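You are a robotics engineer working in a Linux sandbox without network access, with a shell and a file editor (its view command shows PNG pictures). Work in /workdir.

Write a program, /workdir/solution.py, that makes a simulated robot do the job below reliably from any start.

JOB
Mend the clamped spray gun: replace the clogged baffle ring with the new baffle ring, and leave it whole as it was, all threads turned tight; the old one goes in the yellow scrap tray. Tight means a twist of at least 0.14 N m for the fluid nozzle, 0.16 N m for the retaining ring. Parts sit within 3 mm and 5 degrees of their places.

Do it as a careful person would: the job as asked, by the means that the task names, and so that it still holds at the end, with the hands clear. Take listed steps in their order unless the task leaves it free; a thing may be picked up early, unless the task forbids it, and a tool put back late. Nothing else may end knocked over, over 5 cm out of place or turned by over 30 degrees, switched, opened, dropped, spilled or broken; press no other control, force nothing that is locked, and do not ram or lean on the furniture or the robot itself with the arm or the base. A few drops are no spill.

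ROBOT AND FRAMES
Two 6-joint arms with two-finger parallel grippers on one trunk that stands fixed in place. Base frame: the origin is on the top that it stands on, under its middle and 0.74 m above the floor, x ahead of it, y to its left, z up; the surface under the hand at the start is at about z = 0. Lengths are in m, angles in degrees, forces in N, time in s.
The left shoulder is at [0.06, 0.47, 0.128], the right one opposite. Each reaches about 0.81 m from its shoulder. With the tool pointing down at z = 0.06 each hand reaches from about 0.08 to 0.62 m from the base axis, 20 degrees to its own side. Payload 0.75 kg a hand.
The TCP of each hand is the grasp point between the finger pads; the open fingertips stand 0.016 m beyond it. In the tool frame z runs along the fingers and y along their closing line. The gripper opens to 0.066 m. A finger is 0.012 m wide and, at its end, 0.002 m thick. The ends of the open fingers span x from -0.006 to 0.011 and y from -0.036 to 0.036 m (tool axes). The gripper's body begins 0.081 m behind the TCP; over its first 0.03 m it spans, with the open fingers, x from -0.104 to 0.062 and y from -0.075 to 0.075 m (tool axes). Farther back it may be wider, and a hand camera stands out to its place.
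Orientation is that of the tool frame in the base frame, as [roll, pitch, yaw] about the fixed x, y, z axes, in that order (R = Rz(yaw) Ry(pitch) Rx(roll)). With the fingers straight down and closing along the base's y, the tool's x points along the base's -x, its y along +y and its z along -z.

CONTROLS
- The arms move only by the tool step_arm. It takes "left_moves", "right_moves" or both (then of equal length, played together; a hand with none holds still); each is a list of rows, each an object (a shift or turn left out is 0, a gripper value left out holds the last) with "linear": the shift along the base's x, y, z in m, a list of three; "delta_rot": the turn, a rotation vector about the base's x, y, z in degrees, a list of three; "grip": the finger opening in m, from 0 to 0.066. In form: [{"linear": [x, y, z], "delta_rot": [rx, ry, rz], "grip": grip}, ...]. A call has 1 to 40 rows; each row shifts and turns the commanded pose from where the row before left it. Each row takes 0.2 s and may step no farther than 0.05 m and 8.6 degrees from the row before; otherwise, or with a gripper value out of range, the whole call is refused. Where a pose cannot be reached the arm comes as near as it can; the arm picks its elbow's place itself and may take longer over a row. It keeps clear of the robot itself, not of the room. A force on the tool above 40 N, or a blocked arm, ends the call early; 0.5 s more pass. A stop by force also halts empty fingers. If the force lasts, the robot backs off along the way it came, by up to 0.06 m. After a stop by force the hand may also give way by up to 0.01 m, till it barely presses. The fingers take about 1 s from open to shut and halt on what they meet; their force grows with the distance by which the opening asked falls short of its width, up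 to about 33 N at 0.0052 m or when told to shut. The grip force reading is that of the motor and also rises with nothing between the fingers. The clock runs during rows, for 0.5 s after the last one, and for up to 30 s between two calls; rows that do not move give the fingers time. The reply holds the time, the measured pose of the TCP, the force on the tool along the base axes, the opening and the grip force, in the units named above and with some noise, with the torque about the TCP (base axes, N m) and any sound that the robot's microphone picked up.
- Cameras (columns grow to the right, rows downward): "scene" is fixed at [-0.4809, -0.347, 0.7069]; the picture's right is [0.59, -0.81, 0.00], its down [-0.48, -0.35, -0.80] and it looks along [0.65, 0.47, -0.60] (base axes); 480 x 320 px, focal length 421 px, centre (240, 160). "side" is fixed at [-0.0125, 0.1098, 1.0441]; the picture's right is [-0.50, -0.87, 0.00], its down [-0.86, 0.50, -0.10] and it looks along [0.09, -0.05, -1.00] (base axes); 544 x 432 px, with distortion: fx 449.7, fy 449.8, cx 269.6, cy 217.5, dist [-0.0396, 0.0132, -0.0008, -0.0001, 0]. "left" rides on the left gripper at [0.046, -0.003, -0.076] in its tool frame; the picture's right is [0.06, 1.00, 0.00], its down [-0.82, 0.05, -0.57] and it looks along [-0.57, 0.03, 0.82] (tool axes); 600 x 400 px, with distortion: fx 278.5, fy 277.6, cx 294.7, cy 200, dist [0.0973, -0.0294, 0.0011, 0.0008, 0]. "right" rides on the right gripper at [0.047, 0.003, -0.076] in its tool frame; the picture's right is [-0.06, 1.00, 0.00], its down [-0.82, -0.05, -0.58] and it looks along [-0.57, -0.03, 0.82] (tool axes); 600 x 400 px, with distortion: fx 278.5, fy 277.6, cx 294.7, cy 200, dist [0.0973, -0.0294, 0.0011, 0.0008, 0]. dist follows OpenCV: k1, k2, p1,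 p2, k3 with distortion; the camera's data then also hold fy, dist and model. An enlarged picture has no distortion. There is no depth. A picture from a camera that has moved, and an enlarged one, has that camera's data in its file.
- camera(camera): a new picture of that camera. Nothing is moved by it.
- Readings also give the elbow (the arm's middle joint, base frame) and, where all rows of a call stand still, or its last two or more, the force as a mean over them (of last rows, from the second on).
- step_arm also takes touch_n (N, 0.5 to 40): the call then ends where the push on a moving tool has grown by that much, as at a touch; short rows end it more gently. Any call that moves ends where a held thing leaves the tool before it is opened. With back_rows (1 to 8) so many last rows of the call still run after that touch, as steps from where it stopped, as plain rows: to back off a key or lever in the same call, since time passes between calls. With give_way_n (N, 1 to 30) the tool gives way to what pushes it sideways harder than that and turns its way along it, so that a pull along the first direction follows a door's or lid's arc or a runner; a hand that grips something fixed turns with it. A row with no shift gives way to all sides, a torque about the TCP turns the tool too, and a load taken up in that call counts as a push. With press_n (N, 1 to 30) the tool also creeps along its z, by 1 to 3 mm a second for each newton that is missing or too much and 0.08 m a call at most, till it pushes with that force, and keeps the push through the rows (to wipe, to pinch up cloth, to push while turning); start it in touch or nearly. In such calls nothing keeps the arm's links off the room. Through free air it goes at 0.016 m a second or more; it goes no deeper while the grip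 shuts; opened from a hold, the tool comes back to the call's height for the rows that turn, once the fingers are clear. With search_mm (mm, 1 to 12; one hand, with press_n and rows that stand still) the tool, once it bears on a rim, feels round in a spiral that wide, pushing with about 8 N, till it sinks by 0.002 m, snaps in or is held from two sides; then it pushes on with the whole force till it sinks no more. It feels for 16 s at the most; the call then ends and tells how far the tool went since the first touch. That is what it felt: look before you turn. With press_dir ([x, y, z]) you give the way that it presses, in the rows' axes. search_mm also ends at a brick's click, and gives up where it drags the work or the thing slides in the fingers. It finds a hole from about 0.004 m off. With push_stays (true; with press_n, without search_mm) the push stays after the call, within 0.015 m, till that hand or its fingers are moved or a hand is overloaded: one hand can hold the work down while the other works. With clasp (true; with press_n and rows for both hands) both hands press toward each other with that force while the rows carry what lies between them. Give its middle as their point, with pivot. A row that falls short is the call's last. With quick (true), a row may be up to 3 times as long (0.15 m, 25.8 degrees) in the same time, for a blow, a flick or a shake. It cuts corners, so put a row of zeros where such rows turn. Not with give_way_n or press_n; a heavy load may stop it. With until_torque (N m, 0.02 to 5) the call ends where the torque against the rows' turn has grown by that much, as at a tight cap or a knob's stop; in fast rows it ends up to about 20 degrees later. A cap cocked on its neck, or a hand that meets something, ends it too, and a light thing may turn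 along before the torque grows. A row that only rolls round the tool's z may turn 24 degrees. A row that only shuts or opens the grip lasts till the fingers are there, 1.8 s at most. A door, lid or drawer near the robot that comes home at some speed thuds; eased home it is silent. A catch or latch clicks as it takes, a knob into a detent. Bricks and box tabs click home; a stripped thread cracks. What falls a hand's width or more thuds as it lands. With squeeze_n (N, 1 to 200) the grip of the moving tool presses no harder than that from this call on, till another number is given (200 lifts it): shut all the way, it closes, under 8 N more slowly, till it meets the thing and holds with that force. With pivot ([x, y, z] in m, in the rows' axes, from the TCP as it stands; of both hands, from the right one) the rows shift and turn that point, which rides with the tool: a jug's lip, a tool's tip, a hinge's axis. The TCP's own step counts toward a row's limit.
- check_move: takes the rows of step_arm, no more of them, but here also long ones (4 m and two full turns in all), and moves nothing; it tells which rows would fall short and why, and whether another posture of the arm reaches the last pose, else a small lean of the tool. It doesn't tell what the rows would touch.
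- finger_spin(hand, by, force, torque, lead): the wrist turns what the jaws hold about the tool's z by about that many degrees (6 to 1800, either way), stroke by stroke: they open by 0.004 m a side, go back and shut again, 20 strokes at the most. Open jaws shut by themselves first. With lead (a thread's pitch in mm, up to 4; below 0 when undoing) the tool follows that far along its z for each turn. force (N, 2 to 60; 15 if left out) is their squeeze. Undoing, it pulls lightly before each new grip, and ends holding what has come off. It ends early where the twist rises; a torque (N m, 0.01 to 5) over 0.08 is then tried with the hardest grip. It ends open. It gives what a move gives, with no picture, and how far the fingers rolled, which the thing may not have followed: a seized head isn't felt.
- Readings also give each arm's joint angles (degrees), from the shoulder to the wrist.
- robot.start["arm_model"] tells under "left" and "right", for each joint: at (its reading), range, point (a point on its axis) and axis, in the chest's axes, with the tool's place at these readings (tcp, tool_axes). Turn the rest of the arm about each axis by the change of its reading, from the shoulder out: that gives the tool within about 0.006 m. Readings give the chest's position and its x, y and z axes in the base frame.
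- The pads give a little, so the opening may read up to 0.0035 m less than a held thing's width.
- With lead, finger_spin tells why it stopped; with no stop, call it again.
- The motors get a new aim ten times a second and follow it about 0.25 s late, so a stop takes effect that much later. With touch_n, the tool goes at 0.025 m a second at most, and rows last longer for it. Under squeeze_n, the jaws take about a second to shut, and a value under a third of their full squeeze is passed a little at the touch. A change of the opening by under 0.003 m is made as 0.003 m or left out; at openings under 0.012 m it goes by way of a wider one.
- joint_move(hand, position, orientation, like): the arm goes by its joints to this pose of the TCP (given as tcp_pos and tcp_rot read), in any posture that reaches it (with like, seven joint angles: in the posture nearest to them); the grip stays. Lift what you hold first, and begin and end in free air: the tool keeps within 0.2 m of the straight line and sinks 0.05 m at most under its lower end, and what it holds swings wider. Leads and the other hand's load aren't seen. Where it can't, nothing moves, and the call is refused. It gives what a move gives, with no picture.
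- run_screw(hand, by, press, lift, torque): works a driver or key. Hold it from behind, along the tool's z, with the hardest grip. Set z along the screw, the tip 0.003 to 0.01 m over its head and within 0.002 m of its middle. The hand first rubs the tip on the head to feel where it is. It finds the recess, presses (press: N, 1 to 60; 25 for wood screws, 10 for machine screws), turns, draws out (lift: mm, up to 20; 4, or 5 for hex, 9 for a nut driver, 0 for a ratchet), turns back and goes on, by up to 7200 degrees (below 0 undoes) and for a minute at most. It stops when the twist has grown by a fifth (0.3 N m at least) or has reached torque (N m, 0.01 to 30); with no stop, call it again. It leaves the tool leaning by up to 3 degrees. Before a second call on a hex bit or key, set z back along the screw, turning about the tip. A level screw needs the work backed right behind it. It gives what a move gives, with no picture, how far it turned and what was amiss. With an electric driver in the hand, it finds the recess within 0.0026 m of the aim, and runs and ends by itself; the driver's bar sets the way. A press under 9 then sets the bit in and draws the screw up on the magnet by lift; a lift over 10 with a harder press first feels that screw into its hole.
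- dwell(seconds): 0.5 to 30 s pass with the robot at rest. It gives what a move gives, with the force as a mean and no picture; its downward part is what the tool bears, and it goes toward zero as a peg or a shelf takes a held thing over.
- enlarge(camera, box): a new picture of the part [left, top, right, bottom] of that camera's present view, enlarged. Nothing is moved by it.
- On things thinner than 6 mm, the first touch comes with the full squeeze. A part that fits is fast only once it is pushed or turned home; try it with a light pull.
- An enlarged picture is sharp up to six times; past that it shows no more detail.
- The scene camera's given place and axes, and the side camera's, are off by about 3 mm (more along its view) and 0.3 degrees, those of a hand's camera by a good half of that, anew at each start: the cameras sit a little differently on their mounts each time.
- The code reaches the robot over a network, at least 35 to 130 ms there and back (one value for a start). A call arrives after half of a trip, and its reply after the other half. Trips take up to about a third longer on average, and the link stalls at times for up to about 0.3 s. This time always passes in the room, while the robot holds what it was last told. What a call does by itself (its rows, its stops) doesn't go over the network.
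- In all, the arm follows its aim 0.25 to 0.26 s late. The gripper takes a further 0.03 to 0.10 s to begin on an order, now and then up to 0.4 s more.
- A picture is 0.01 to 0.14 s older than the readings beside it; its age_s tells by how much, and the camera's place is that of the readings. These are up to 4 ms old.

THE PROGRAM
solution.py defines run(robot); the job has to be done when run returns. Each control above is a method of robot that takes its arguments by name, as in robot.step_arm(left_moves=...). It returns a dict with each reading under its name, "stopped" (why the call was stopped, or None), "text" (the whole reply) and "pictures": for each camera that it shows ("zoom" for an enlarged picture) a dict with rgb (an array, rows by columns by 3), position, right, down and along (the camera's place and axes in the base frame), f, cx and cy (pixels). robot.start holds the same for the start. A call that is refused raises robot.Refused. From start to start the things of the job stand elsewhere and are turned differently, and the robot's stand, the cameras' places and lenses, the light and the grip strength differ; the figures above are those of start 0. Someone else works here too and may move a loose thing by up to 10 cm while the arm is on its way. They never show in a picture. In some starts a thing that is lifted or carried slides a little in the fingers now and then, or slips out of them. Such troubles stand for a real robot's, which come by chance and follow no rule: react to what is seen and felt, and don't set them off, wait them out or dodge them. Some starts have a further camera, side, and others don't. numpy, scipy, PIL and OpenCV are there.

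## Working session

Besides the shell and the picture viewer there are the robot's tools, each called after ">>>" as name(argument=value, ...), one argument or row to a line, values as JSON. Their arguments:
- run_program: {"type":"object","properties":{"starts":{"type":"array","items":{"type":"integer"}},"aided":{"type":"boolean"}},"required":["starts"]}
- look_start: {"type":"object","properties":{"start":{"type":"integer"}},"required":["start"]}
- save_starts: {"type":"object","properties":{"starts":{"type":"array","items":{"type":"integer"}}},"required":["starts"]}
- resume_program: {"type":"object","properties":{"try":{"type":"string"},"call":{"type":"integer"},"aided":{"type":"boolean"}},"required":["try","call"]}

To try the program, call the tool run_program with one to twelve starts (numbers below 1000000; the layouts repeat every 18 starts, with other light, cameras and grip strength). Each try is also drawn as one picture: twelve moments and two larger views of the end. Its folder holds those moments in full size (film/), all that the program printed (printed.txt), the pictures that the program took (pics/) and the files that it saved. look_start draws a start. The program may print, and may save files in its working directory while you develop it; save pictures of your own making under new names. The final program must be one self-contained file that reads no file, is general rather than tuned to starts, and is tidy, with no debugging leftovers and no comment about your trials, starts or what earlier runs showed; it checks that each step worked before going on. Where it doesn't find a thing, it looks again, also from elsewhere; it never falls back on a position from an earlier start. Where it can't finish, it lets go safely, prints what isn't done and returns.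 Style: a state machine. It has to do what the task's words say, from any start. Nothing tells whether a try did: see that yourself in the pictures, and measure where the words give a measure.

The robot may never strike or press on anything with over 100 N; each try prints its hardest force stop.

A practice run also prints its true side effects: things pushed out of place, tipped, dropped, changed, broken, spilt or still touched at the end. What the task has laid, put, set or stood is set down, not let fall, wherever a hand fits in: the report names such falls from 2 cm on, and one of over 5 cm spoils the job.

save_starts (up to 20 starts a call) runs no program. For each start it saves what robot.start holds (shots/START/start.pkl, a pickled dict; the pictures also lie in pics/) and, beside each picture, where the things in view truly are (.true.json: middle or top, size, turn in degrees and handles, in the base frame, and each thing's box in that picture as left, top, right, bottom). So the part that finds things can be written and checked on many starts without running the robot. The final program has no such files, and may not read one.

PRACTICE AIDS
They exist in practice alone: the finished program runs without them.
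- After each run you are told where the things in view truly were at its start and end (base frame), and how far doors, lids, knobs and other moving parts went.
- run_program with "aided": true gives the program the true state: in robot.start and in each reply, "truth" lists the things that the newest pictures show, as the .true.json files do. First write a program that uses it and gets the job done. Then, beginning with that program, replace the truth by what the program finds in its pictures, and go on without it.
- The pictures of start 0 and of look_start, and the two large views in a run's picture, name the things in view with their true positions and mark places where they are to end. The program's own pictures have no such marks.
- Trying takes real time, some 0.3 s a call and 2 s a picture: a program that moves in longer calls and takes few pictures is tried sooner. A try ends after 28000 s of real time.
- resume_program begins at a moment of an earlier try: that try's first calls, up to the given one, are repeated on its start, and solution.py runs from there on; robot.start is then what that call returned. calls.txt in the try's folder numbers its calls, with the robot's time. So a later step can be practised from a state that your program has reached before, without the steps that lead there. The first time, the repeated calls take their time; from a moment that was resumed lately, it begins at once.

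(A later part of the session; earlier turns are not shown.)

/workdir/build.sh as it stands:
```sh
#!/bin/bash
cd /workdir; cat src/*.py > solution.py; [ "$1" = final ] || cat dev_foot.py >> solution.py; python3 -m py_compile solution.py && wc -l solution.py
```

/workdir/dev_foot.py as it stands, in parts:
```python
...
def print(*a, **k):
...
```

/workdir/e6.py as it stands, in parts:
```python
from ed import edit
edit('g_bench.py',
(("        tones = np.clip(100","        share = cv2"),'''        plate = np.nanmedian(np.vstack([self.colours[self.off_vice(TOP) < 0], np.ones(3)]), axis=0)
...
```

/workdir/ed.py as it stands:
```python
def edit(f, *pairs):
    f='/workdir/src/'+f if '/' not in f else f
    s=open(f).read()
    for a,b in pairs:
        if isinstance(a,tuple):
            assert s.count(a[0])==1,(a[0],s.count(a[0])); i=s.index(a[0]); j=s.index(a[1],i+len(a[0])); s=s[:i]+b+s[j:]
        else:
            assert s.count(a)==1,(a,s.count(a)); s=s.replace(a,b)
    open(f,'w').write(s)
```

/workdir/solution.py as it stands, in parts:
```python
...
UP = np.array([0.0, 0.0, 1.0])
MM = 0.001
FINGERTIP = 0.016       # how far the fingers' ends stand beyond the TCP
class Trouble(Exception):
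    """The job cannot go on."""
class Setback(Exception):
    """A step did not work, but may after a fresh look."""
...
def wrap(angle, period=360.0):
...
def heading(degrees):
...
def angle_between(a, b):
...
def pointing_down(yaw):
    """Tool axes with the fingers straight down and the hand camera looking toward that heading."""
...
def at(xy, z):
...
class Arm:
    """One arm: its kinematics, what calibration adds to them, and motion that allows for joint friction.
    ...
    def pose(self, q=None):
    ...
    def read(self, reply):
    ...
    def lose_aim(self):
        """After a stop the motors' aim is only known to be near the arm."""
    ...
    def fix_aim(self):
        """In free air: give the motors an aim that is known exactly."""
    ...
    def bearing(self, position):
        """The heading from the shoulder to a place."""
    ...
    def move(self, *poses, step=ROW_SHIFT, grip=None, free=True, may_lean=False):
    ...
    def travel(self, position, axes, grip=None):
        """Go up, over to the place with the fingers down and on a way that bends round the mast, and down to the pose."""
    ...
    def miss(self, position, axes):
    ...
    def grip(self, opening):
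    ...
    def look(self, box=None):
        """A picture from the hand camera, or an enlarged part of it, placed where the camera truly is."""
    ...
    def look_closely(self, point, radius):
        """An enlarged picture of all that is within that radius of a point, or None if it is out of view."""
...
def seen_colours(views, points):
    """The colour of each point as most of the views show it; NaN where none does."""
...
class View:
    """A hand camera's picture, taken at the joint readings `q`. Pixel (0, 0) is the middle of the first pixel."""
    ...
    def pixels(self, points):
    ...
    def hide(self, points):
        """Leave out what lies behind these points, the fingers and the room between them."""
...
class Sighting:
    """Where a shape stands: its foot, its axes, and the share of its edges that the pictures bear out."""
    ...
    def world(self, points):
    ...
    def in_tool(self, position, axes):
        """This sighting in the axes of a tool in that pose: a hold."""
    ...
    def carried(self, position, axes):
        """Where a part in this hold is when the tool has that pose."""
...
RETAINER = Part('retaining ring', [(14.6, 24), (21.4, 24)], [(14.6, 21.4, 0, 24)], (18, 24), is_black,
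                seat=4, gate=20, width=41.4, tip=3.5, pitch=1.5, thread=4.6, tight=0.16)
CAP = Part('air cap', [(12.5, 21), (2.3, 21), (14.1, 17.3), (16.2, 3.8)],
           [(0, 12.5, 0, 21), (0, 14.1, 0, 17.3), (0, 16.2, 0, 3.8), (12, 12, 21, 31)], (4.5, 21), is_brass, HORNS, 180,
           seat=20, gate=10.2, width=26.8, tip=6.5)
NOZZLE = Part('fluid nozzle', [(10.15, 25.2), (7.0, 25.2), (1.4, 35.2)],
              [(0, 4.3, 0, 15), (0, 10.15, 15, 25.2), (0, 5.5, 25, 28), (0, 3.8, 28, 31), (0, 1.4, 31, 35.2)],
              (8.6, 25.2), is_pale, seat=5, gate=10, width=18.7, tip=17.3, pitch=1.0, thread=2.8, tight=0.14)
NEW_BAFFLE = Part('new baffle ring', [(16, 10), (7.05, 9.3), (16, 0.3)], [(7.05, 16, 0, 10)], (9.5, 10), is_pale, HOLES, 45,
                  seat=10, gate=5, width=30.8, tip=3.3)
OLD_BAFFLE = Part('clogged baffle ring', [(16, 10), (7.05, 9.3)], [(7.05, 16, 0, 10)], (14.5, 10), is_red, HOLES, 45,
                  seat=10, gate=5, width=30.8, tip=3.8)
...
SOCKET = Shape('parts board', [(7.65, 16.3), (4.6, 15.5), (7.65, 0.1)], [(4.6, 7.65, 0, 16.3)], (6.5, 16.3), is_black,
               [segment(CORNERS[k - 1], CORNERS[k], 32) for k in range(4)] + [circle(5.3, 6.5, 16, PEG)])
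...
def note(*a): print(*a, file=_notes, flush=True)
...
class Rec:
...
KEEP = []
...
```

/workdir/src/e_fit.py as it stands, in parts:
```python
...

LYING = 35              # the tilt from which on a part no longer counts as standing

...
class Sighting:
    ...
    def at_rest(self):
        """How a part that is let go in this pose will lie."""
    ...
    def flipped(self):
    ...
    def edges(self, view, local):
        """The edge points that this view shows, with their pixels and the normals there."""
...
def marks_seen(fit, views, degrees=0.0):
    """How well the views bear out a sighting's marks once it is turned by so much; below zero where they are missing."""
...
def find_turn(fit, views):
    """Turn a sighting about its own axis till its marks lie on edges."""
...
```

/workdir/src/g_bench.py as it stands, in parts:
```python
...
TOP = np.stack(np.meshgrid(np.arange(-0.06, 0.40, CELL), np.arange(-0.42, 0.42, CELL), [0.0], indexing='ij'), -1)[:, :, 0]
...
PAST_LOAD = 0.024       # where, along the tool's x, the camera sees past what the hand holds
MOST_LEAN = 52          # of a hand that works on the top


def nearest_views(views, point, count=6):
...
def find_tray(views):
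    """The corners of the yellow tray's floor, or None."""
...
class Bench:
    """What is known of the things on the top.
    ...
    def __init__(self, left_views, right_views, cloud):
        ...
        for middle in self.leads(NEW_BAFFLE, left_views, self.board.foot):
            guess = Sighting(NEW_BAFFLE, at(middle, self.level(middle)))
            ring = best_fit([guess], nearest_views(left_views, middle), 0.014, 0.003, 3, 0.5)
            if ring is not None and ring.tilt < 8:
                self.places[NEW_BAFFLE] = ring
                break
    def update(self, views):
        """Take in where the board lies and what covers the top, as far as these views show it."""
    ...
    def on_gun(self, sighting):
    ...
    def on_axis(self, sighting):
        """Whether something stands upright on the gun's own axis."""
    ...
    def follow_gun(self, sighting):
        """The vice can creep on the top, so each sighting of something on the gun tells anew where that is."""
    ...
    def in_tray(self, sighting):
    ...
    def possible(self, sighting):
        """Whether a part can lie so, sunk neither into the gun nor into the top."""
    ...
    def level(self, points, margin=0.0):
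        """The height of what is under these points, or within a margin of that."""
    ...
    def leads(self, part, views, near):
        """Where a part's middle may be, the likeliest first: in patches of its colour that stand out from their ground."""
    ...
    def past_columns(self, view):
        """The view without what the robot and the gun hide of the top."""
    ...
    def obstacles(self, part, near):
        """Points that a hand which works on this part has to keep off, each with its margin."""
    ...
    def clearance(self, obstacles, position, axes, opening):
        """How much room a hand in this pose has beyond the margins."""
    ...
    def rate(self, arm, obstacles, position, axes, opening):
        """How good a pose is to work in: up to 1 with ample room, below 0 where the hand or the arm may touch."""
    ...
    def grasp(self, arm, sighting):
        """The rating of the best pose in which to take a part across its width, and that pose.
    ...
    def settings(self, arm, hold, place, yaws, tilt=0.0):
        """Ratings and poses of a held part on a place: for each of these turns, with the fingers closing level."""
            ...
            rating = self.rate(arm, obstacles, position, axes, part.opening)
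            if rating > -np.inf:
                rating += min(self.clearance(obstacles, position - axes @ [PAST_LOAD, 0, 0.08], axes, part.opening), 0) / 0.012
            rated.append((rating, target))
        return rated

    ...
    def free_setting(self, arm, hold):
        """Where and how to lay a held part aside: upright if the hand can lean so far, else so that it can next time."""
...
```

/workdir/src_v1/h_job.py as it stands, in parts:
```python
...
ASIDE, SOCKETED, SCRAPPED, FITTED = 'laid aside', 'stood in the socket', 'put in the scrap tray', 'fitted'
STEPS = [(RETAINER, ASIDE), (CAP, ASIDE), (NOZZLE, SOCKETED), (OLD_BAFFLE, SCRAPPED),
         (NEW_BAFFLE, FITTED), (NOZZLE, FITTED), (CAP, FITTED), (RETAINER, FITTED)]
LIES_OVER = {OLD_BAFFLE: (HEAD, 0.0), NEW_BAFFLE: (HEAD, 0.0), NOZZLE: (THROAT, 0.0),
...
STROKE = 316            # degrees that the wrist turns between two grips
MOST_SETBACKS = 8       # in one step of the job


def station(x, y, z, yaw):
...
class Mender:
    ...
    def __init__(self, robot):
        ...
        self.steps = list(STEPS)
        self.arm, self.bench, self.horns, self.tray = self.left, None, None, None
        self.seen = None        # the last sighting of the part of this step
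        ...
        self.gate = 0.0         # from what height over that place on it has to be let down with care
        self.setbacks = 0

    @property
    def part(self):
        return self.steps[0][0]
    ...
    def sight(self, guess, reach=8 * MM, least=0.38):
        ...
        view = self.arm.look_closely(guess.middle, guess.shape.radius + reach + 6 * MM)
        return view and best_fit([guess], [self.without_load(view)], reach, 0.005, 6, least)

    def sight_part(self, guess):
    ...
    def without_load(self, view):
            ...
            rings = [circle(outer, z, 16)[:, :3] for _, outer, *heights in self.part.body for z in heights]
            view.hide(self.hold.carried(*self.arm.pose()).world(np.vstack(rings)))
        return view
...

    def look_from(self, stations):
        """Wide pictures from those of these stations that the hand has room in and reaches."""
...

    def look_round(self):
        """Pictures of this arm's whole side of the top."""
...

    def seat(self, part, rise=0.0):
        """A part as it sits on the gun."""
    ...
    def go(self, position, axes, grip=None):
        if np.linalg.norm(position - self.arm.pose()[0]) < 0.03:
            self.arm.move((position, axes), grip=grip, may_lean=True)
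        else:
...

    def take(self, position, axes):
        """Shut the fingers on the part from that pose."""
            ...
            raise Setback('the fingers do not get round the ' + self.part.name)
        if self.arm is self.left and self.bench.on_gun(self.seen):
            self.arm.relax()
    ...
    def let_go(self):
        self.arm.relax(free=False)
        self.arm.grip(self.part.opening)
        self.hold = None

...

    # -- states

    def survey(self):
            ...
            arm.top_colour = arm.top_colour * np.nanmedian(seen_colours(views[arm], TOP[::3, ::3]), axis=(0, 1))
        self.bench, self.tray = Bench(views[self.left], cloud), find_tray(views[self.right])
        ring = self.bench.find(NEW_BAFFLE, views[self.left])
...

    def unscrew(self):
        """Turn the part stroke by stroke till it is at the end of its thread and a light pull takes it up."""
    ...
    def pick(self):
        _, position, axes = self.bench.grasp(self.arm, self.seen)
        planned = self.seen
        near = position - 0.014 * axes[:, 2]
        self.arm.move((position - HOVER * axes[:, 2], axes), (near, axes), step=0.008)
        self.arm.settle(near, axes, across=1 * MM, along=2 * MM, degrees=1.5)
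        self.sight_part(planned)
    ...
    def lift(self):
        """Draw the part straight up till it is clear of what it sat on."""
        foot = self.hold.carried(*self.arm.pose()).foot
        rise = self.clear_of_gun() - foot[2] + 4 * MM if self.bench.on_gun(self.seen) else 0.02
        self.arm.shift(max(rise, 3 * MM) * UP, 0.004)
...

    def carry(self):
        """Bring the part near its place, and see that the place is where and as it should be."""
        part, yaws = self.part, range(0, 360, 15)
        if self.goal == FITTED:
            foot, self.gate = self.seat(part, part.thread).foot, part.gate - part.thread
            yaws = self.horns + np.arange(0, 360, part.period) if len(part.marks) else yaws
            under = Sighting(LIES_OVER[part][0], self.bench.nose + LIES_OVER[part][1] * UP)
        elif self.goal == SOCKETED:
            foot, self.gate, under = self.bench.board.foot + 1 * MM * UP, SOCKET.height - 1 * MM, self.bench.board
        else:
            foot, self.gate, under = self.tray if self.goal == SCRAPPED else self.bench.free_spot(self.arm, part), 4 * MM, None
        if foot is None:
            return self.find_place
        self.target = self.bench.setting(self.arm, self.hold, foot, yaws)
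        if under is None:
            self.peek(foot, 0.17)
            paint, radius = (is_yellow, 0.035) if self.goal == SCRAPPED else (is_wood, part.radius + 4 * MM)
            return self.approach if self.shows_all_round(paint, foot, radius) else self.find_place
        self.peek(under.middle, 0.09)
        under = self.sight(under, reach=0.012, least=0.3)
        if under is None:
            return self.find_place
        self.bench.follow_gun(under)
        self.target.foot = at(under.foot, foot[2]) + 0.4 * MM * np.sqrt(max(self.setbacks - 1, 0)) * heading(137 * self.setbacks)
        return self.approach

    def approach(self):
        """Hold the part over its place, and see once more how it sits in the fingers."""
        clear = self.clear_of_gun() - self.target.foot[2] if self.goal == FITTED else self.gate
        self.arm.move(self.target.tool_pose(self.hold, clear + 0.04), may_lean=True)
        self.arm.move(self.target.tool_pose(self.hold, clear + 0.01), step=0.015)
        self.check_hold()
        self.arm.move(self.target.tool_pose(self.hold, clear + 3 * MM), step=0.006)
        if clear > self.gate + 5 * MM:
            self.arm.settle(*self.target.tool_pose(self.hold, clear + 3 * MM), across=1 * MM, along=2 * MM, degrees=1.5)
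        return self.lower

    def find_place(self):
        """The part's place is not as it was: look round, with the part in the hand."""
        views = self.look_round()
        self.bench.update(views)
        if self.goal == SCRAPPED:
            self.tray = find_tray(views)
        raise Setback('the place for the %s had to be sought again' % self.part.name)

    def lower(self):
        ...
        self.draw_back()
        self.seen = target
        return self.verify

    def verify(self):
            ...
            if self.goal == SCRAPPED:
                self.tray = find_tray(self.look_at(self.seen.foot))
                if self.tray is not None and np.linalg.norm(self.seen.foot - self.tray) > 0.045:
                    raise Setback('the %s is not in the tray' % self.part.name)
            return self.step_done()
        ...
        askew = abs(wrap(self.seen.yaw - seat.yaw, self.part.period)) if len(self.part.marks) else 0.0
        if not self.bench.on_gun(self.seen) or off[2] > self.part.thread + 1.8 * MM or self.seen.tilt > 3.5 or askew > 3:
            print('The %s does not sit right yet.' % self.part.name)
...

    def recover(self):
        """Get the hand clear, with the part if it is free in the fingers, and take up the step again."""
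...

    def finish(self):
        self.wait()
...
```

```bash
cd /workdir; cat > capyaw.py <<'E'
import sys,glob,re
for run in sys.argv[1:]:
  for d in sorted(glob.glob(f'/workdir/runs/{run}_start*')):
    st='';o=[]
    for l in open(d+'/notes.txt'):
        m=re.match(r'([A-Z_]+) t \d+ call (\d+) pic \d+ (.*?) p \[',l)
        if m: st=m[1][:4].lower()+':'+m[3][:1]+m[3].split('/')[-1][:1]
        m=re.search(r'fit  air cap .* yaw (\S+) sup.*TRUE.* tilt (\S+) yaw (\S+)',l)
        if m and st[:4] in('stud','loca','veri','appr','insp') and st not in ('appr:al','veri:al','loca:af'): o.append('%s %.0f/%.0f'%(st,(float(m[1])+180)%180-180,(float(m[3])+180)%180-180))
    print(d.split('/')[-1],' '.join(o))
E
python3 capyaw.py 022 020
```

```text
022_start14 stud:rl -89/-90 stud:rl -90/-90
022_start18 stud:rl -90/-90 stud:rl -90/-90 stud:rl -89/-90 loca:al -93/-92 appr:af -90/-89 veri:af -90/-89
022_start20 stud:rl -89/-90 stud:rl -88/-90 stud:rl -90/-90 stud:rl -89/-90
022_start22 stud:rl -90/-90 stud:rl -90/-90 stud:rl -91/-90 loca:al -96/-95
022_start23 stud:rl -88/-90 stud:rl -90/-90 stud:rl -88/-90 loca:al -90/-90 appr:af -90/-89 veri:af -86/-87
022_start24 
022_start26 stud:rl -88/-90 stud:rl -92/-90 stud:rl -88/-90 loca:al -90/-89 loca:al -99/-98 loca:al -99/-98 loca:al -99/-98 appr:af -88/-87 veri:af -88/-87
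022_start27 stud:rl -91/-90 stud:rl -90/-90 stud:rl -89/-90 loca:al -91/-90 loca:al -96/-96 appr:af -90/-90 veri:af -89/-88
022_start28 stud:rl -91/-90 stud:rl -90/-90 stud:rl -89/-90 loca:al -95/-94 appr:af -89/-89 appr:af -90/-91 veri:af -90/-91
022_start31 stud:rl -90/-90 stud:rl -90/-90 stud:rl -89/-90 loca:al -90/-90 appr:af -90/-90 veri:af -91/-90
022_start33 stud:rl -90/-90 stud:rl -90/-90 stud:rl -89/-90 loca:al -96/-95 appr:af -91/-89 veri:af -89/-88
022_start34 stud:rl -91/-90 stud:rl -89/-90 stud:rl -93/-90 loca:al -90/-89 loca:al -88/-88 appr:af -94/-92 veri:af -89/-89
020_start0 stud:rl -88/-90 stud:rl -90/-90 stud:rl -89/-90 loca:al -90/-90
020_start11 stud:rl -89/-90 stud:rl -90/-90 stud:rl -89/-90 loca:al -91/-90 appr:af -90/-90 veri:af -89/-89
020_start12 stud:rl -89/-90 stud:rl -92/-90 stud:rl -90/-90 loca:al -91/-89 appr:af -90/-90 veri:af -90/-90
020_start14 stud:rl -88/-90 stud:rl -91/-90 loca:al -91/-90
020_start3 stud:rl -91/-90 stud:rl -90/-90 stud:rl -89/-90 loca:al -90/-89 appr:af -91/-90 veri:af -90/-89
020_start7 stud:rl -89/-90 stud:rl -88/-90 stud:rl -87/-90 loca:al -89/-90 appr:af -88/-90 veri:af -89/-90
```

```bash
cd /workdir; cat > e7.py <<'E'
from ed import edit
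edit('g_bench.py',
("""            if rating > -np.inf:
                rating += min(self.clearance(obstacles, position - axes @ [PAST_LOAD, 0, 0.08], axes, part.opening), 0) / 0.012
""","""            if rating > -np.inf:
                back = obstacles, position - axes @ [PAST_LOAD, 0, 0.08], axes, part.opening
                rating += min(self.clearance(*back) / 0.012 if abs(hold.slant - tilt) < SLANTWISE else self.rate(arm, *back), 0)
"""),
("MOST_LEAN = 52          # of a hand that works on the top\n","MOST_LEAN = 52          # of a hand that works on the top\nSLANTWISE = 15          # the lean from which on a hand no longer counts as upright\n"),
)
edit('h_job.py',
("self.arm, self.bench, self.horns, self.tray = self.left, None, None, None","self.arm, self.bench = self.left, None\n        self.horns = None       # the turn of the air cap on the gun"),
("        self.setbacks = 0\n\n    @property\n    def part","        self.leads = []         # where a part that is sought may be\n        self.setbacks = self.detours = 0\n\n    @property\n    def part"),
("MOST_SETBACKS = 8       # in one step of the job\n","MOST_SETBACKS = 8       # in one step of the job\nMOST_DETOURS = 10       # steps that are put in or done again\n"),
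("""        return view and best_fit([guess], [self.without_load(view)], reach, 0.005, 6, least)
""","""        seen = view and best_fit([guess], [self.without_load(view)], reach, 0.005, 6, least)
        return seen if seen and (guess.shape is not self.part or self.bench.possible(seen)) else None
"""),
("            view.hide(self.hold.carried(*self.arm.pose()).world(np.vstack(rings)))","            load = view.pixels(self.hold.carried(*self.arm.pose()).world(np.vstack(rings)))\n            view.hide(np.vstack([load, np.argwhere(view.hidden)[:, ::-1]]))"),
(("    def look_from(self","    def look_round"),'''    def look_from(self, stations, *detail):
        """Pictures from those of these stations that the hand has room in and reaches; enlarged ones of a point and radius."""
        views = []
        for position, axes in stations:
            if self.bench.clearance(self.bench.obstacles(None, position * [1, 1, 0]), position, axes, WIDE_OPEN) > 0.005:
                try:
                    self.arm.travel(position, axes, grip=None if self.hold else WIDE_OPEN)
                except OutOfReach:
                    continue
                views.append(self.arm.look_closely(*detail) if detail else self.without_load(self.arm.look()))
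        return list(filter(None, views))

    def look_at(self, place, *radius):
        """Pictures of a place from three sides, which differ with each setback; enlarged ones if a radius is given."""
        stations = []
        for roll in np.array([-100, 0, 100]) + wrap(25 * self.setbacks, 75):
            yaw = self.arm.bearing(place) + roll
            spot = place[:2] - 0.04 * heading(yaw)[:2] * (place[2] < 0.1)
            stations.append(station(*spot * max(1, 0.15 / np.linalg.norm(spot)), Arm.CRUISE, yaw))
        return self.look_from(stations, *((place, *radius) if radius else ()))

'''),
("""    def seat(self, part, rise=0.0):""",'''    def measure_nose(self):
        """The foot of the gun head and the turn of the air cap, from three sides of the whole nose."""
        rings, caps = [], []
        guesses = [Sighting(part, self.bench.nose + part.seat * UP) for part in (RETAINER, CAP)]
        for roll in (100, -20, -140):
            position = self.bench.nose + 0.075 * UP
            self.go(position, pointing_down(self.arm.bearing(position) + roll), grip=WIDE_OPEN)
            view = self.arm.look_closely(guesses[1].middle, 0.036)
            for guess, found in zip(guesses, (rings, caps)):
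                found += filter(None, [view and best_fit([guess], [view], 0.012, 0.005, 3, 0.4)])
        if len(rings) < 2 or len(caps) < 2:
            raise Setback('the nose of the gun cannot be made out')
        return (np.median([s.foot - s.shape.seat * UP for s in rings + caps], axis=0),
                caps[0].yaw + np.median([wrap(cap.yaw - caps[0].yaw, CAP.period) for cap in caps]))

    def seat(self, part, rise=0.0):'''),
("""        if np.linalg.norm(position - self.arm.pose()[0]) < 0.03:
            self.arm.move""","""        shift, twist = self.arm.miss(position, axes)
        if np.linalg.norm(shift) < 0.03 and np.linalg.norm(twist) < 30:
            self.arm.move"""),
("    def take(self, position, axes):",'''    def grasp(self):
        rating, position, axes = self.bench.grasp(self.arm, self.seen)
        if rating < -1.2:
            raise Setback('the hand has no room at the ' + self.part.name)
        return position, axes

    def take(self, position, axes):'''),
("if self.arm is self.left and self.bench.on_gun(self.seen):","if self.arm is self.left and self.bench.on_axis(self.seen):"),
("""    # -- states
""",'''    def put_in(self, *steps):
        self.detours += 1
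        if self.detours > MOST_DETOURS:
            raise Trouble('too many steps had to be put in')
        self.steps[:0] = steps

    # -- states
'''),
(("        self.bench, self.tray = Bench","    def unscrew"),'''        self.bench = Bench(views[self.left], views[self.right], cloud)
        return self.study

    def study(self):
        """Measure the nose, so that it can be put together as it was."""
        self.bench.nose, self.horns = self.measure_nose()
        self.setbacks = 0
        return self.begin_step

    def begin_step(self):
        if not self.steps:
            return self.inspect
        self.use(self.right if self.part is OLD_BAFFLE else self.left)
        self.seen = self.bench.places.get(self.part, None if self.goal == FITTED else self.seat(self.part))
        return self.locate if self.seen else self.search

    def locate(self):
        """Bring the hand over the part and look at it from there."""
        for _ in range(3):
            guess = self.seen
            screwed = self.part.pitch and self.bench.on_axis(guess) and self.goal != FITTED
            position, axes = self.screwing_pose(-STROKE / 2) if screwed else self.grasp()
            self.go(position - HOVER * axes[:, 2], axes, grip=self.part.opening)
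            self.seen = self.sight(guess, reach=0.014)
            if self.seen is None:
                self.seen = guess
                return self.search
            if np.linalg.norm(self.seen.foot - guess.foot) < 3 * MM and angle_between(self.seen.axes[:, 2], guess.axes[:, 2]) < 5:
                break
        self.bench.follow_gun(self.seen)
        self.bench.places.pop(self.part, None)
        if self.bench.on_gun(self.seen):
            return self.verify if self.goal == FITTED else self.unscrew if screwed and self.bench.on_axis(self.seen) else self.pick
        self.bench.places[self.part] = self.seen
        there = self.goal in (ASIDE, SOCKETED) or (self.goal == SCRAPPED and self.bench.in_tray(self.seen))
        return self.step_done() if there else self.pick

    def search(self):
        """Look for signs of the part round the place where it was last seen, and all over the top."""
        self.bench.places.pop(self.part, None)
        self.setbacks += 1
        near = self.seen.foot if self.seen else self.bench.board.foot
        views = self.look_at(near) + self.look_round()
        if len(views) < 2 or self.setbacks > MOST_SETBACKS:
            raise Setback('the %s cannot be looked for' % self.part.name)
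        self.bench.update(views)
        self.leads = self.bench.leads(self.part, views, near)
        self.leads.insert(int(near[2] < 0.1), self.seat(self.part, 9 * MM).middle)
        return self.examine

    def examine(self):
        """Look closely at the next place where the part may be, however it lies there."""
        if not self.leads:
            raise Setback('the %s is nowhere to be seen' % self.part.name)
        middle = self.leads.pop(0)
        guess = Sighting(self.part, middle - self.part.height / 2 * UP)
        views = self.look_at(middle, self.part.radius + 0.025)
        if not self.bench.on_gun(guess):
            views = [self.bench.past_columns(view) for view in views]
        seen = views and best_fit([guess], views, 0.018, 0.01, 180, 0.45)
        if not seen or not self.bench.possible(seen):
            return self.examine
        self.seen = seen
        return self.locate

'''),
("""        _, position, axes = self.bench.grasp(self.arm, self.seen)
        planned = self.seen
        near = position - 0.014 * axes[:, 2]
        self.arm.move((position - HOVER * axes[:, 2], axes), (near, axes), step=0.008)
""","""        planned, (position, axes) = self.seen, self.grasp()
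        near = position - 0.014 * axes[:, 2]
        self.go(position - HOVER * axes[:, 2], axes)
        self.arm.move((near, axes), step=0.008)
"""),
("""        foot = self.hold.carried(*self.arm.pose()).foot
        rise = self.clear_of_gun() - foot[2] + 4 * MM if""","""        bottom = self.hold.carried(*self.arm.pose()).bottom
        rise = self.clear_of_gun() - bottom + 4 * MM if"""),
(("    def carry(self)","    def approach"),'''    def carry(self):
        """Choose how to set the part down; first somewhere else, if the hand holds it too slantwise for its place."""
        part, bench, yaws, tilt = self.part, self.bench, range(0, 360, 15), 0
        if self.goal == ASIDE:
            self.target = bench.free_setting(self.arm, self.hold)
            return self.check_ground if self.target else self.find_place
        if self.goal == SCRAPPED:
            if bench.tray is None:
                return self.find_place
            place, tilt = bench.tray.mean(0), min(part.tilts, key=lambda tilt: abs(tilt - self.hold.slant))
        elif self.goal == SOCKETED:
            place = bench.board.foot + 1 * MM * UP
        else:
            place = self.seat(part, part.thread).foot
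            yaws = self.horns + np.arange(0, 360, part.period) if len(part.marks) else yaws
        options = bench.settings(self.arm, self.hold, place, yaws, tilt)
        rating, self.target = options[0] if len(options) == 2 and options[0][0] > 0.5 else max(options, key=lambda option: option[0])
        lean = abs(self.hold.slant - tilt)
        if lean > SLANTWISE and (rating < 0.2 or (self.goal == FITTED and lean > 42)):
            self.put_in((part, SOCKETED if part is NOZZLE and self.goal == FITTED else ASIDE))
            return self.carry
        return self.check_ground if self.goal == SCRAPPED else self.check_mount

    def check_ground(self):
        """Bring the part near its place on the top or in the tray, and see that nothing else is there."""
        place, self.gate = at(self.target.middle, self.target.bottom), 4 * MM
        self.peek(place, 0.17 if abs(self.hold.slant - self.target.tilt) < SLANTWISE else 0.1)
        paint, radius = (is_yellow, 0.035) if self.goal == SCRAPPED else (is_wood, self.part.radius + 4 * MM)
        return self.approach if self.shows_all_round(paint, place, radius) else self.find_place

    def check_mount(self):
        """Bring the part near the gun or the socket, and see just where that is."""
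        if self.goal == FITTED:
            shape, seat = LIES_OVER[self.part]
            under, self.gate = Sighting(shape, self.bench.nose + seat * UP), self.part.gate - self.part.thread
        else:
            under, self.gate = self.bench.board, SOCKET.height - 1 * MM
        self.peek(under.middle, 0.09)
        under = self.sight(under, reach=0.012, least=0.3)
        if under is None:
            return self.find_place
        self.bench.follow_gun(under)
        self.target.foot = at(under.foot, self.target.foot[2]) + 0.4 * MM * np.sqrt(max(self.setbacks - 1, 0)) * heading(137 * self.setbacks)
        return self.approach

'''),
("            self.tray = find_tray(views)\n","            self.bench.tray = find_tray(views)\n"),
("        self.seen = target\n","        self.seen = target.at_rest()\n"),
("""                self.tray = find_tray(self.look_at(self.seen.foot))
                if self.tray is not None and np.linalg.norm(self.seen.foot - self.tray) > 0.045:
""","""                self.bench.tray = find_tray(self.look_at(self.seen.foot) + self.look_round())
                if not self.bench.in_tray(self.seen):
"""),
("if not self.bench.on_gun(self.seen) or off[2] > self.part.thread + 1.8 * MM or self.seen.tilt > 3.5 or askew > 3:","if not self.bench.on_axis(self.seen) or off[2] > self.part.thread + 1.8 * MM or self.seen.tilt > 3.5 or askew > 2 + self.setbacks / 4:"),
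(("    def recover(self)","    def finish"),'''    def inspect(self):
        """See that the retaining ring has not dragged the air cap round; if it has, set the cap again."""
        _, horns = self.measure_nose()
        if abs(wrap(horns - self.horns, CAP.period)) < 3.5:
            return self.finish
        print('The air cap has turned.')
        self.put_in((RETAINER, ASIDE), (CAP, FITTED), (RETAINER, FITTED))
        self.bench.places[CAP] = self.seat(CAP)
        return self.begin_step

    def recover(self):
        """Get the hand clear, with the part if it is free in the fingers, and take up the step again."""
        if self.horns is None or not self.steps:
            return self.inspect if self.horns is not None else self.survey
        lost = self.hold is not None and not self.grips()
        if lost:
            self.seen, self.hold = self.hold.carried(*self.arm.pose()), None
            if np.hypot(*(self.seen.foot - self.bench.nose)[:2]) < 0.02:
                self.seen, lost = self.seat(self.part, self.part.thread), False
            else:
                self.seen = Sighting(self.part, self.seen.foot * [1, 1, 0])
        if self.hold is None:
            self.let_go()
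        self.rise()
        self.arm.fix_aim()
        if self.hold is not None:
            return self.carry
        return self.locate if self.seen and not lost else self.search

    def give_up(self):
        print('Not done:', '; '.join('%s not %s' % (part.name, goal) for part, goal in self.steps) or 'the last inspection')
        if self.hold is not None and self.grips():
            self.steps, self.detours = [(self.part, SOCKETED if self.part is NOZZLE else ASIDE)], 0
            return self.put_down
        return self.withdraw

'''),
("    def finish(self):",'''    def put_down(self):
        """Set down what the hand still holds when the job cannot go on."""
        state = self.carry
        try:
            while state != self.verify:
                state = state()
        except (Setback, Trouble, self.robot.Refused) as setback:
            print('While setting the part down:', setback)
        return self.withdraw

    def withdraw(self):
        for action in (self.let_go, self.rise, self.wait):
            try:
                action()
            except (Setback, self.robot.Refused) as setback:
                print('While letting go:', setback)
        return None

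    def finish(self):'''),
("        self.arm.grip(self.part.opening)\n        self.hold = None","        self.arm.grip(self.part.opening if self.steps else WIDE_OPEN)\n        self.hold = None"),
)
E
python3 e7.py; cat > dev_slip.py <<'E'

# ======== injected slips
def pack(v): return dict(pic={k: x for k, x in v.pic.items() if k != 'rgb'}, rgb=cv2.imencode('.jpg', v.rgb, [1, 95])[1], q=v.q, hidden=np.packbits(v.hidden), arm=v.arm.name)
_vi = View.__init__
def _vinit(self, picture, arm, q): _vi(self, picture, arm, q); self.pic = picture
View.__init__ = _vinit
GEN = []
_bf2 = best_fit
def best_fit(guesses, views, reach, spread, lean, least):
    s = _bf2(guesses, views, reach, spread, lean, least)
    if lean > 90:
        a = views[0].arm; GEN.append(dict(views=[pack(v) for v in views], name=guesses[0].shape.name, guess=guesses[0].foot, fit=s and (s.foot, s.axes, s.support), truth=a.robot.truth.get(guesses[0].shape.name), errors=a.errors, top=a.top_colour, n=a.robot.n))
    return s
_gr = Bench.grasp
def _grasp(self, arm, s):
    r = _gr(self, arm, s)
    if r[1] is not None and (s.tilt > 8 or r[0] < 0.3): note('   grasp %.2f slant %.0f lean %.0f' % (r[0], s.in_tool(*r[1:]).slant, angle_between(r[2][:, 2], -UP)))
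    return r
Bench.grasp = _grasp
_send = Arm.step
def _step(self, rows):
    m = self.robot.m
    if m.armed and m.hold is not None and self is m.arm and np.linalg.norm(self.pose()[0] - m.origin) < 1:
        p = self.pose()[0] + np.cumsum([r.get('linear', [0, 0, 0]) for r in rows], axis=0)
        far = np.flatnonzero(np.linalg.norm(p - m.origin, axis=1) > m.armed)
        if len(far):
            k = far[0]; m.armed = 0; rows = [dict(r) for r in rows[:k + 2]]; rows[max(k - 1, 0)]['grip'] = m.part.width + 0.008
            self.robot.step_arm(**{self.name + '_moves': rows}); self.robot.step_arm(**{self.name + '_moves': [{'grip': m.part.opening}]}); self.read(self.robot.dwell(seconds=1))
            self.lose_aim(); raise Setback('INJECTED %s at %s' % (m.part.name, np.round(self.pose()[0] * 1000)))
    _send(self, rows)
Arm.step = _step
class Slipper(Mender):
    armed = 0
    def lift(self):
        if self.steps[0] in self.plan:
            self.plan.remove(self.steps[0]); self.armed = self.rng.uniform(0.03, 0.13); self.origin = self.arm.pose()[0]
        return Mender.lift(self)
    def study(self):
        self.rng = np.random.default_rng(int(self.robot.last['time_s'] * 100 + 1e4 * abs(self.robot.start['left_contact_force'][0])))
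        self.plan = [STEPS[k] for k in self.rng.choice(SLIP_STEPS, SLIPS, replace=False)]
        return Mender.study(self)
def run(robot):
    m = Slipper(Rec(robot)); m.robot.__dict__['m'] = m
    try: m.run()
    except Exception: note(traceback.format_exc()); print('CRASH')
    finally: note('END', m.robot.last['time_s'], m.robot.n); pickle.dump(KEEP, open('keep.pkl', 'wb')); pickle.dump((robot.start, GEN), open('gen.pkl', 'wb'))
SLIP_STEPS, SLIPS = [0, 1, 2, 3, 4, 5, 6, 7], 3
E
./build.sh; cat dev_slip.py >> solution.py; python3 -m pyflakes solution.py 2>/dev/null | head; cat > t33.py <<'E'
from surv import *
for i in map(int,sys.argv[1:]):
    L,R,views,cloud,T=load(i); lv=[v for v in views if v.arm is L]; rv=[v for v in views if v.arm is R]
    for a,vs in ((L,lv),(R,rv)): a.top_colour=a.top_colour*np.nanmedian(seen_colours(vs,TOP[::3,::3]),axis=(0,1))
    t=time.time(); b=Bench(lv,rv,cloud); s=b.places.get(NEW_BAFFLE); t1=time.time()
    h=Sighting(RETAINER,[0,0,FINGERTIP+RETAINER.tip],np.diag([1.,-1,-1])); tg=b.free_setting(L,h); b.places[RETAINER]=tg
    h=Sighting(CAP,[0,0,FINGERTIP+CAP.tip],np.diag([1.,-1,-1])); tg2=b.free_setting(L,h)
    print(i,'%.0f'%np.degrees(np.arctan2(*b.handle[1::-1])),s and ('%.0f %.2f'%(1000*np.linalg.norm(s.middle-T['new baffle ring']['centre']),s.support)),'tray %.0f'%(1000*np.linalg.norm(b.tray.mean(0)-T['scrap']['top'])),tg and np.round(tg.foot*1000),tg2 and np.round(tg2.foot*1000),'%.0f+%.0fs'%(t1-t,time.time()-t1),flush=True)
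E
export OMP_NUM_THREADS=1; python3 t33.py 0 1 2 3 4 5 6 7 8 > o1 2>&1 & python3 t33.py 9 10 11 12 13 14 15 16 17 > o2 2>&1; wait; cat o1 o2
```

```text
1919 solution.py
0 -90 9 0.90 tray 6 [132. 168.   0.] [192. 300.  12.] 4+0s
1 -90 4 0.89 tray 10 [  0. 240.  12.] [ 12. 168.   0.] 4+0s
2 -90 8 0.84 tray 10 [192. 300.  12.] [156. 168.   0.] 4+0s
3 -90 5 0.89 tray 7 [ 72. 216.  12.] [ 60. 144.   0.] 4+0s
4 -90 None tray 6 [132. 204.  12.] [168. 252.  12.] 4+0s
5 -90 2 0.87 tray 7 [132. 192.  12.] [168. 240.  12.] 4+0s
6 -94 4 0.83 tray 1 [ 96. 228.  12.] [132. 168.   0.] 4+0s
7 -90 11 0.87 tray 2 [ 72. 216.  12.] [ 84. 156.   0.] 4+0s
8 -88 4 0.81 tray 3 [ 84. 216.  12.] [132. 264.  12.] 4+0s
9 -90 2 0.89 tray 7 [108. 204.  12.] [144. 252.  12.] 4+0s
10 -94 3 0.84 tray 7 [168. 264.  12.] [108. 240.  12.] 4+0s
11 -92 None tray 6 [ 84. 156.  12.] [ 84. 216.  12.] 4+0s
12 -90 4 0.77 tray 1 [108. 252.  12.] [ 48. 240.  12.] 4+0s
13 -94 None tray 2 [ 84. 180.  12.] [120. 228.  12.] 4+0s
14 -90 2 0.88 tray 4 [120. 228.  12.] [156. 276.  12.] 4+0s
15 -92 None tray 2 [132. 204.  12.] [168. 252.  12.] 4+0s
16 -90 1 0.92 tray 1 [ 60. 180.  12.] [180. 156.   0.] 4+2s
17 -90 None tray 2 [ 84. 228.  12.] [132. 264.  12.] 4+0s
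```

```bash
cd /workdir; cat > t34.py <<'E'
from surv import *
for i in map(int,sys.argv[1:]):
    L,R,views,cloud,T=load(i); lv=[v for v in views if v.arm is L]; rv=[v for v in views if v.arm is R]
    for a,vs in ((L,lv),(R,rv)): a.top_colour=a.top_colour*np.nanmedian(seen_colours(vs,TOP[::3,::3]),axis=(0,1))
    b=Bench(lv,rv,cloud); c=np.array(T['new baffle ring']['centre']); ld=b.leads(NEW_BAFFLE,lv,b.board.foot); print(i,c,[int(1000*np.linalg.norm(m-c)) for m in ld])
    m=ld[0]; f=best_fit([Sighting(NEW_BAFFLE, at(m, b.level(m)))], nearest_views(lv, m), 0.014, 0.003, 3, 0.1); print('  ',f.foot,f.tilt,f.support, marks_seen(f,nearest_views(lv, m)), marks_seen(find_turn(f.flipped(),nearest_views(lv, m)),nearest_views(lv, m)))
E
python3 t34.py 4 11 13 15 17
```

```text
4 [0.23 0.23 0.02] [14, 324, 333, 326, 313]
   [0.23 0.23 0.01] 178.8205527790829 0.3677298311444653 0 -19.092622772180682
11 [0.06 0.29 0.01] [9, 205, 574, 249, 128]
   [0.06 0.29 0.02] 178.67980283240976 0.5262615859938208 0 -11.765766105835947
13 [0.02 0.23 0.01] [9, 341, 215, 275, 384]
   [0.02 0.23 0.01] 178.81000695563284 0.3844714686623012 0 -42.63432559998101
15 [0.08 0.28 0.01] [9, 265, 177, 260, 372]
   [0.07 0.28 0.01] 178.95876479501248 0.34321653189577717 0 -51.96379416592592
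17 [0.02 0.29 0.02] [14, 223, 350, 400, 352]
   [0.01 0.3  0.01] 176.7114399445221 0.4109311740890688 0 -17.80140434305911
```

```bash
cd /workdir; python3 - <<'E'
from ed import edit
edit('g_bench.py',
(("            guess = Sighting(NEW_BAFFLE, at(middle","                self.places[NEW_BAFFLE]"),'''            guess = Sighting(NEW_BAFFLE, middle - NEW_BAFFLE.height / 2 * UP)
            ring = best_fit([guess], nearest_views(left_views, middle), 0.014, 0.01, 180, 0.7)
            if ring is not None and self.possible(ring):
'''))
s=open('t33.py').read().replace("'%.0f %.2f'%(1000*np.linalg.norm(s.middle-T['new baffle ring']['centre']),s.support)","'%.0f %.2f tilt %.0f/%d m%.0f g%.2f'%(1000*np.linalg.norm(s.middle-T['new baffle ring']['centre']),s.support,s.tilt,T['new baffle ring']['tilt'],marks_seen(s,nearest_views(lv,s.middle)),b.grasp(L,s)[0])").replace("'tray %.0f'%(1000*np.linalg.norm(b.tray.mean(0)-T['scrap']['top'])),tg and np.round(tg.foot*1000),tg2 and np.round(tg2.foot*1000),","")
open('t33.py','w').write(s)
E
export OMP_NUM_THREADS=1; python3 t33.py 0 1 2 3 4 5 6 7 8 > o1 2>&1 & python3 t33.py 9 10 11 12 13 14 15 16 17 > o2 2>&1; wait; cat o1 o2
```

```text
0 -90 9 0.90 tilt 1/0 m289 g1.00 8+0s
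1 -90 4 0.87 tilt 4/0 m116 g0.47 9+1s
2 -90 9 0.85 tilt 2/0 m165 g1.00 8+0s
3 -90 5 0.89 tilt 2/0 m287 g0.86 9+1s
4 -90 4 0.80 tilt 4/0 m84 g0.83 8+0s
5 -90 2 0.85 tilt 3/0 m110 g0.79 8+0s
6 -94 5 0.80 tilt 4/0 m125 g0.98 9+0s
7 -90 11 0.86 tilt 2/0 m108 g0.65 9+1s
8 -88 4 0.77 tilt 2/0 m116 g0.77 8+0s
9 -90 2 0.89 tilt 3/0 m148 g0.76 9+0s
10 -94 3 0.82 tilt 4/0 m151 g0.75 12+0s
11 -92 6 0.84 tilt 30/31 m101 g0.99 8+1s
12 -90 4 0.78 tilt 2/0 m140 g0.82 8+0s
13 -94 1 0.81 tilt 37/38 m88 g0.94 9+1s
14 -90 2 0.87 tilt 4/0 m211 g0.10 8+1s
15 -92 3 0.74 tilt 39/41 m10 g0.95 9+1s
16 -90 1 0.91 tilt 3/0 m234 g0.72 9+2s
17 -90 2 0.79 tilt 2/0 m88 g0.69 9+1s
```

```bash
cd /workdir; sed -i 's/^LYING = 35 /LYING = 45 /' src/e_fit.py; cat > t35.py <<'E'
from surv import *
import dd
def stat(f,vs):
    if f.tilt>90: f=f.flipped()
    n=sum(len(f.edges(v,f.shape.marks)[1]) for v in vs); sc=np.array([marks_seen(f,vs,a) for a in range(45)])/n+0.25
    return 'n %d best %.2f med %.2f min %.2f'%(n,sc.max(),np.median(sc),sc.min())
for i in (11,13,15,4,17):
    L,R,views,cloud,T=load(i); lv=[v for v in views if v.arm is L]; rv=[v for v in views if v.arm is R]
    for a,vs in ((L,lv),(R,rv)): a.top_colour=a.top_colour*np.nanmedian(seen_colours(vs,TOP[::3,::3]),axis=(0,1))
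    b=Bench(lv,rv,cloud); s=b.places[NEW_BAFFLE]; print(i,stat(s,nearest_views(lv,s.middle)))
for n in (24,43,45,39,49):
    a,b,D=dd.load(n); p=D['parts'][4]
    for vs in (nearest_views(p['views']+D['round'],p['c']),p['close'][:1]):
        if vs: f=best_fit([Sighting(NEW_BAFFLE,p['c']-0.005*UP)],vs,0.008,0.01,180,0.3); print(n,p['truth']['tilt'],'%.0f'%f.tilt,stat(f,vs))
E
python3 t35.py
```

```text
11 n 494 best 0.45 med 0.22 min 0.18
13 n 556 best 0.41 med 0.23 min 0.19
15 n 576 best 0.27 med 0.20 min 0.16
4 n 540 best 0.41 med 0.20 min 0.14
17 n 491 best 0.43 med 0.20 min 0.13
24 153 147 n 280 best 0.09 med 0.09 min 0.09
43 180 177 n 480 best 0.14 med 0.14 min 0.13
43 180 180 n 96 best 0.05 med 0.03 min 0.02
45 180 178 n 576 best 0.10 med 0.09 min 0.09
45 180 179 n 96 best 0.03 med 0.02 min 0.01
39 46 46 n 559 best 0.45 med 0.18 min 0.15
39 46 46 n 96 best 0.87 med 0.05 min 0.01
49 0 1 n 576 best 0.59 med 0.19 min 0.10
49 0 0 n 96 best 0.88 med 0.03 min 0.01
```

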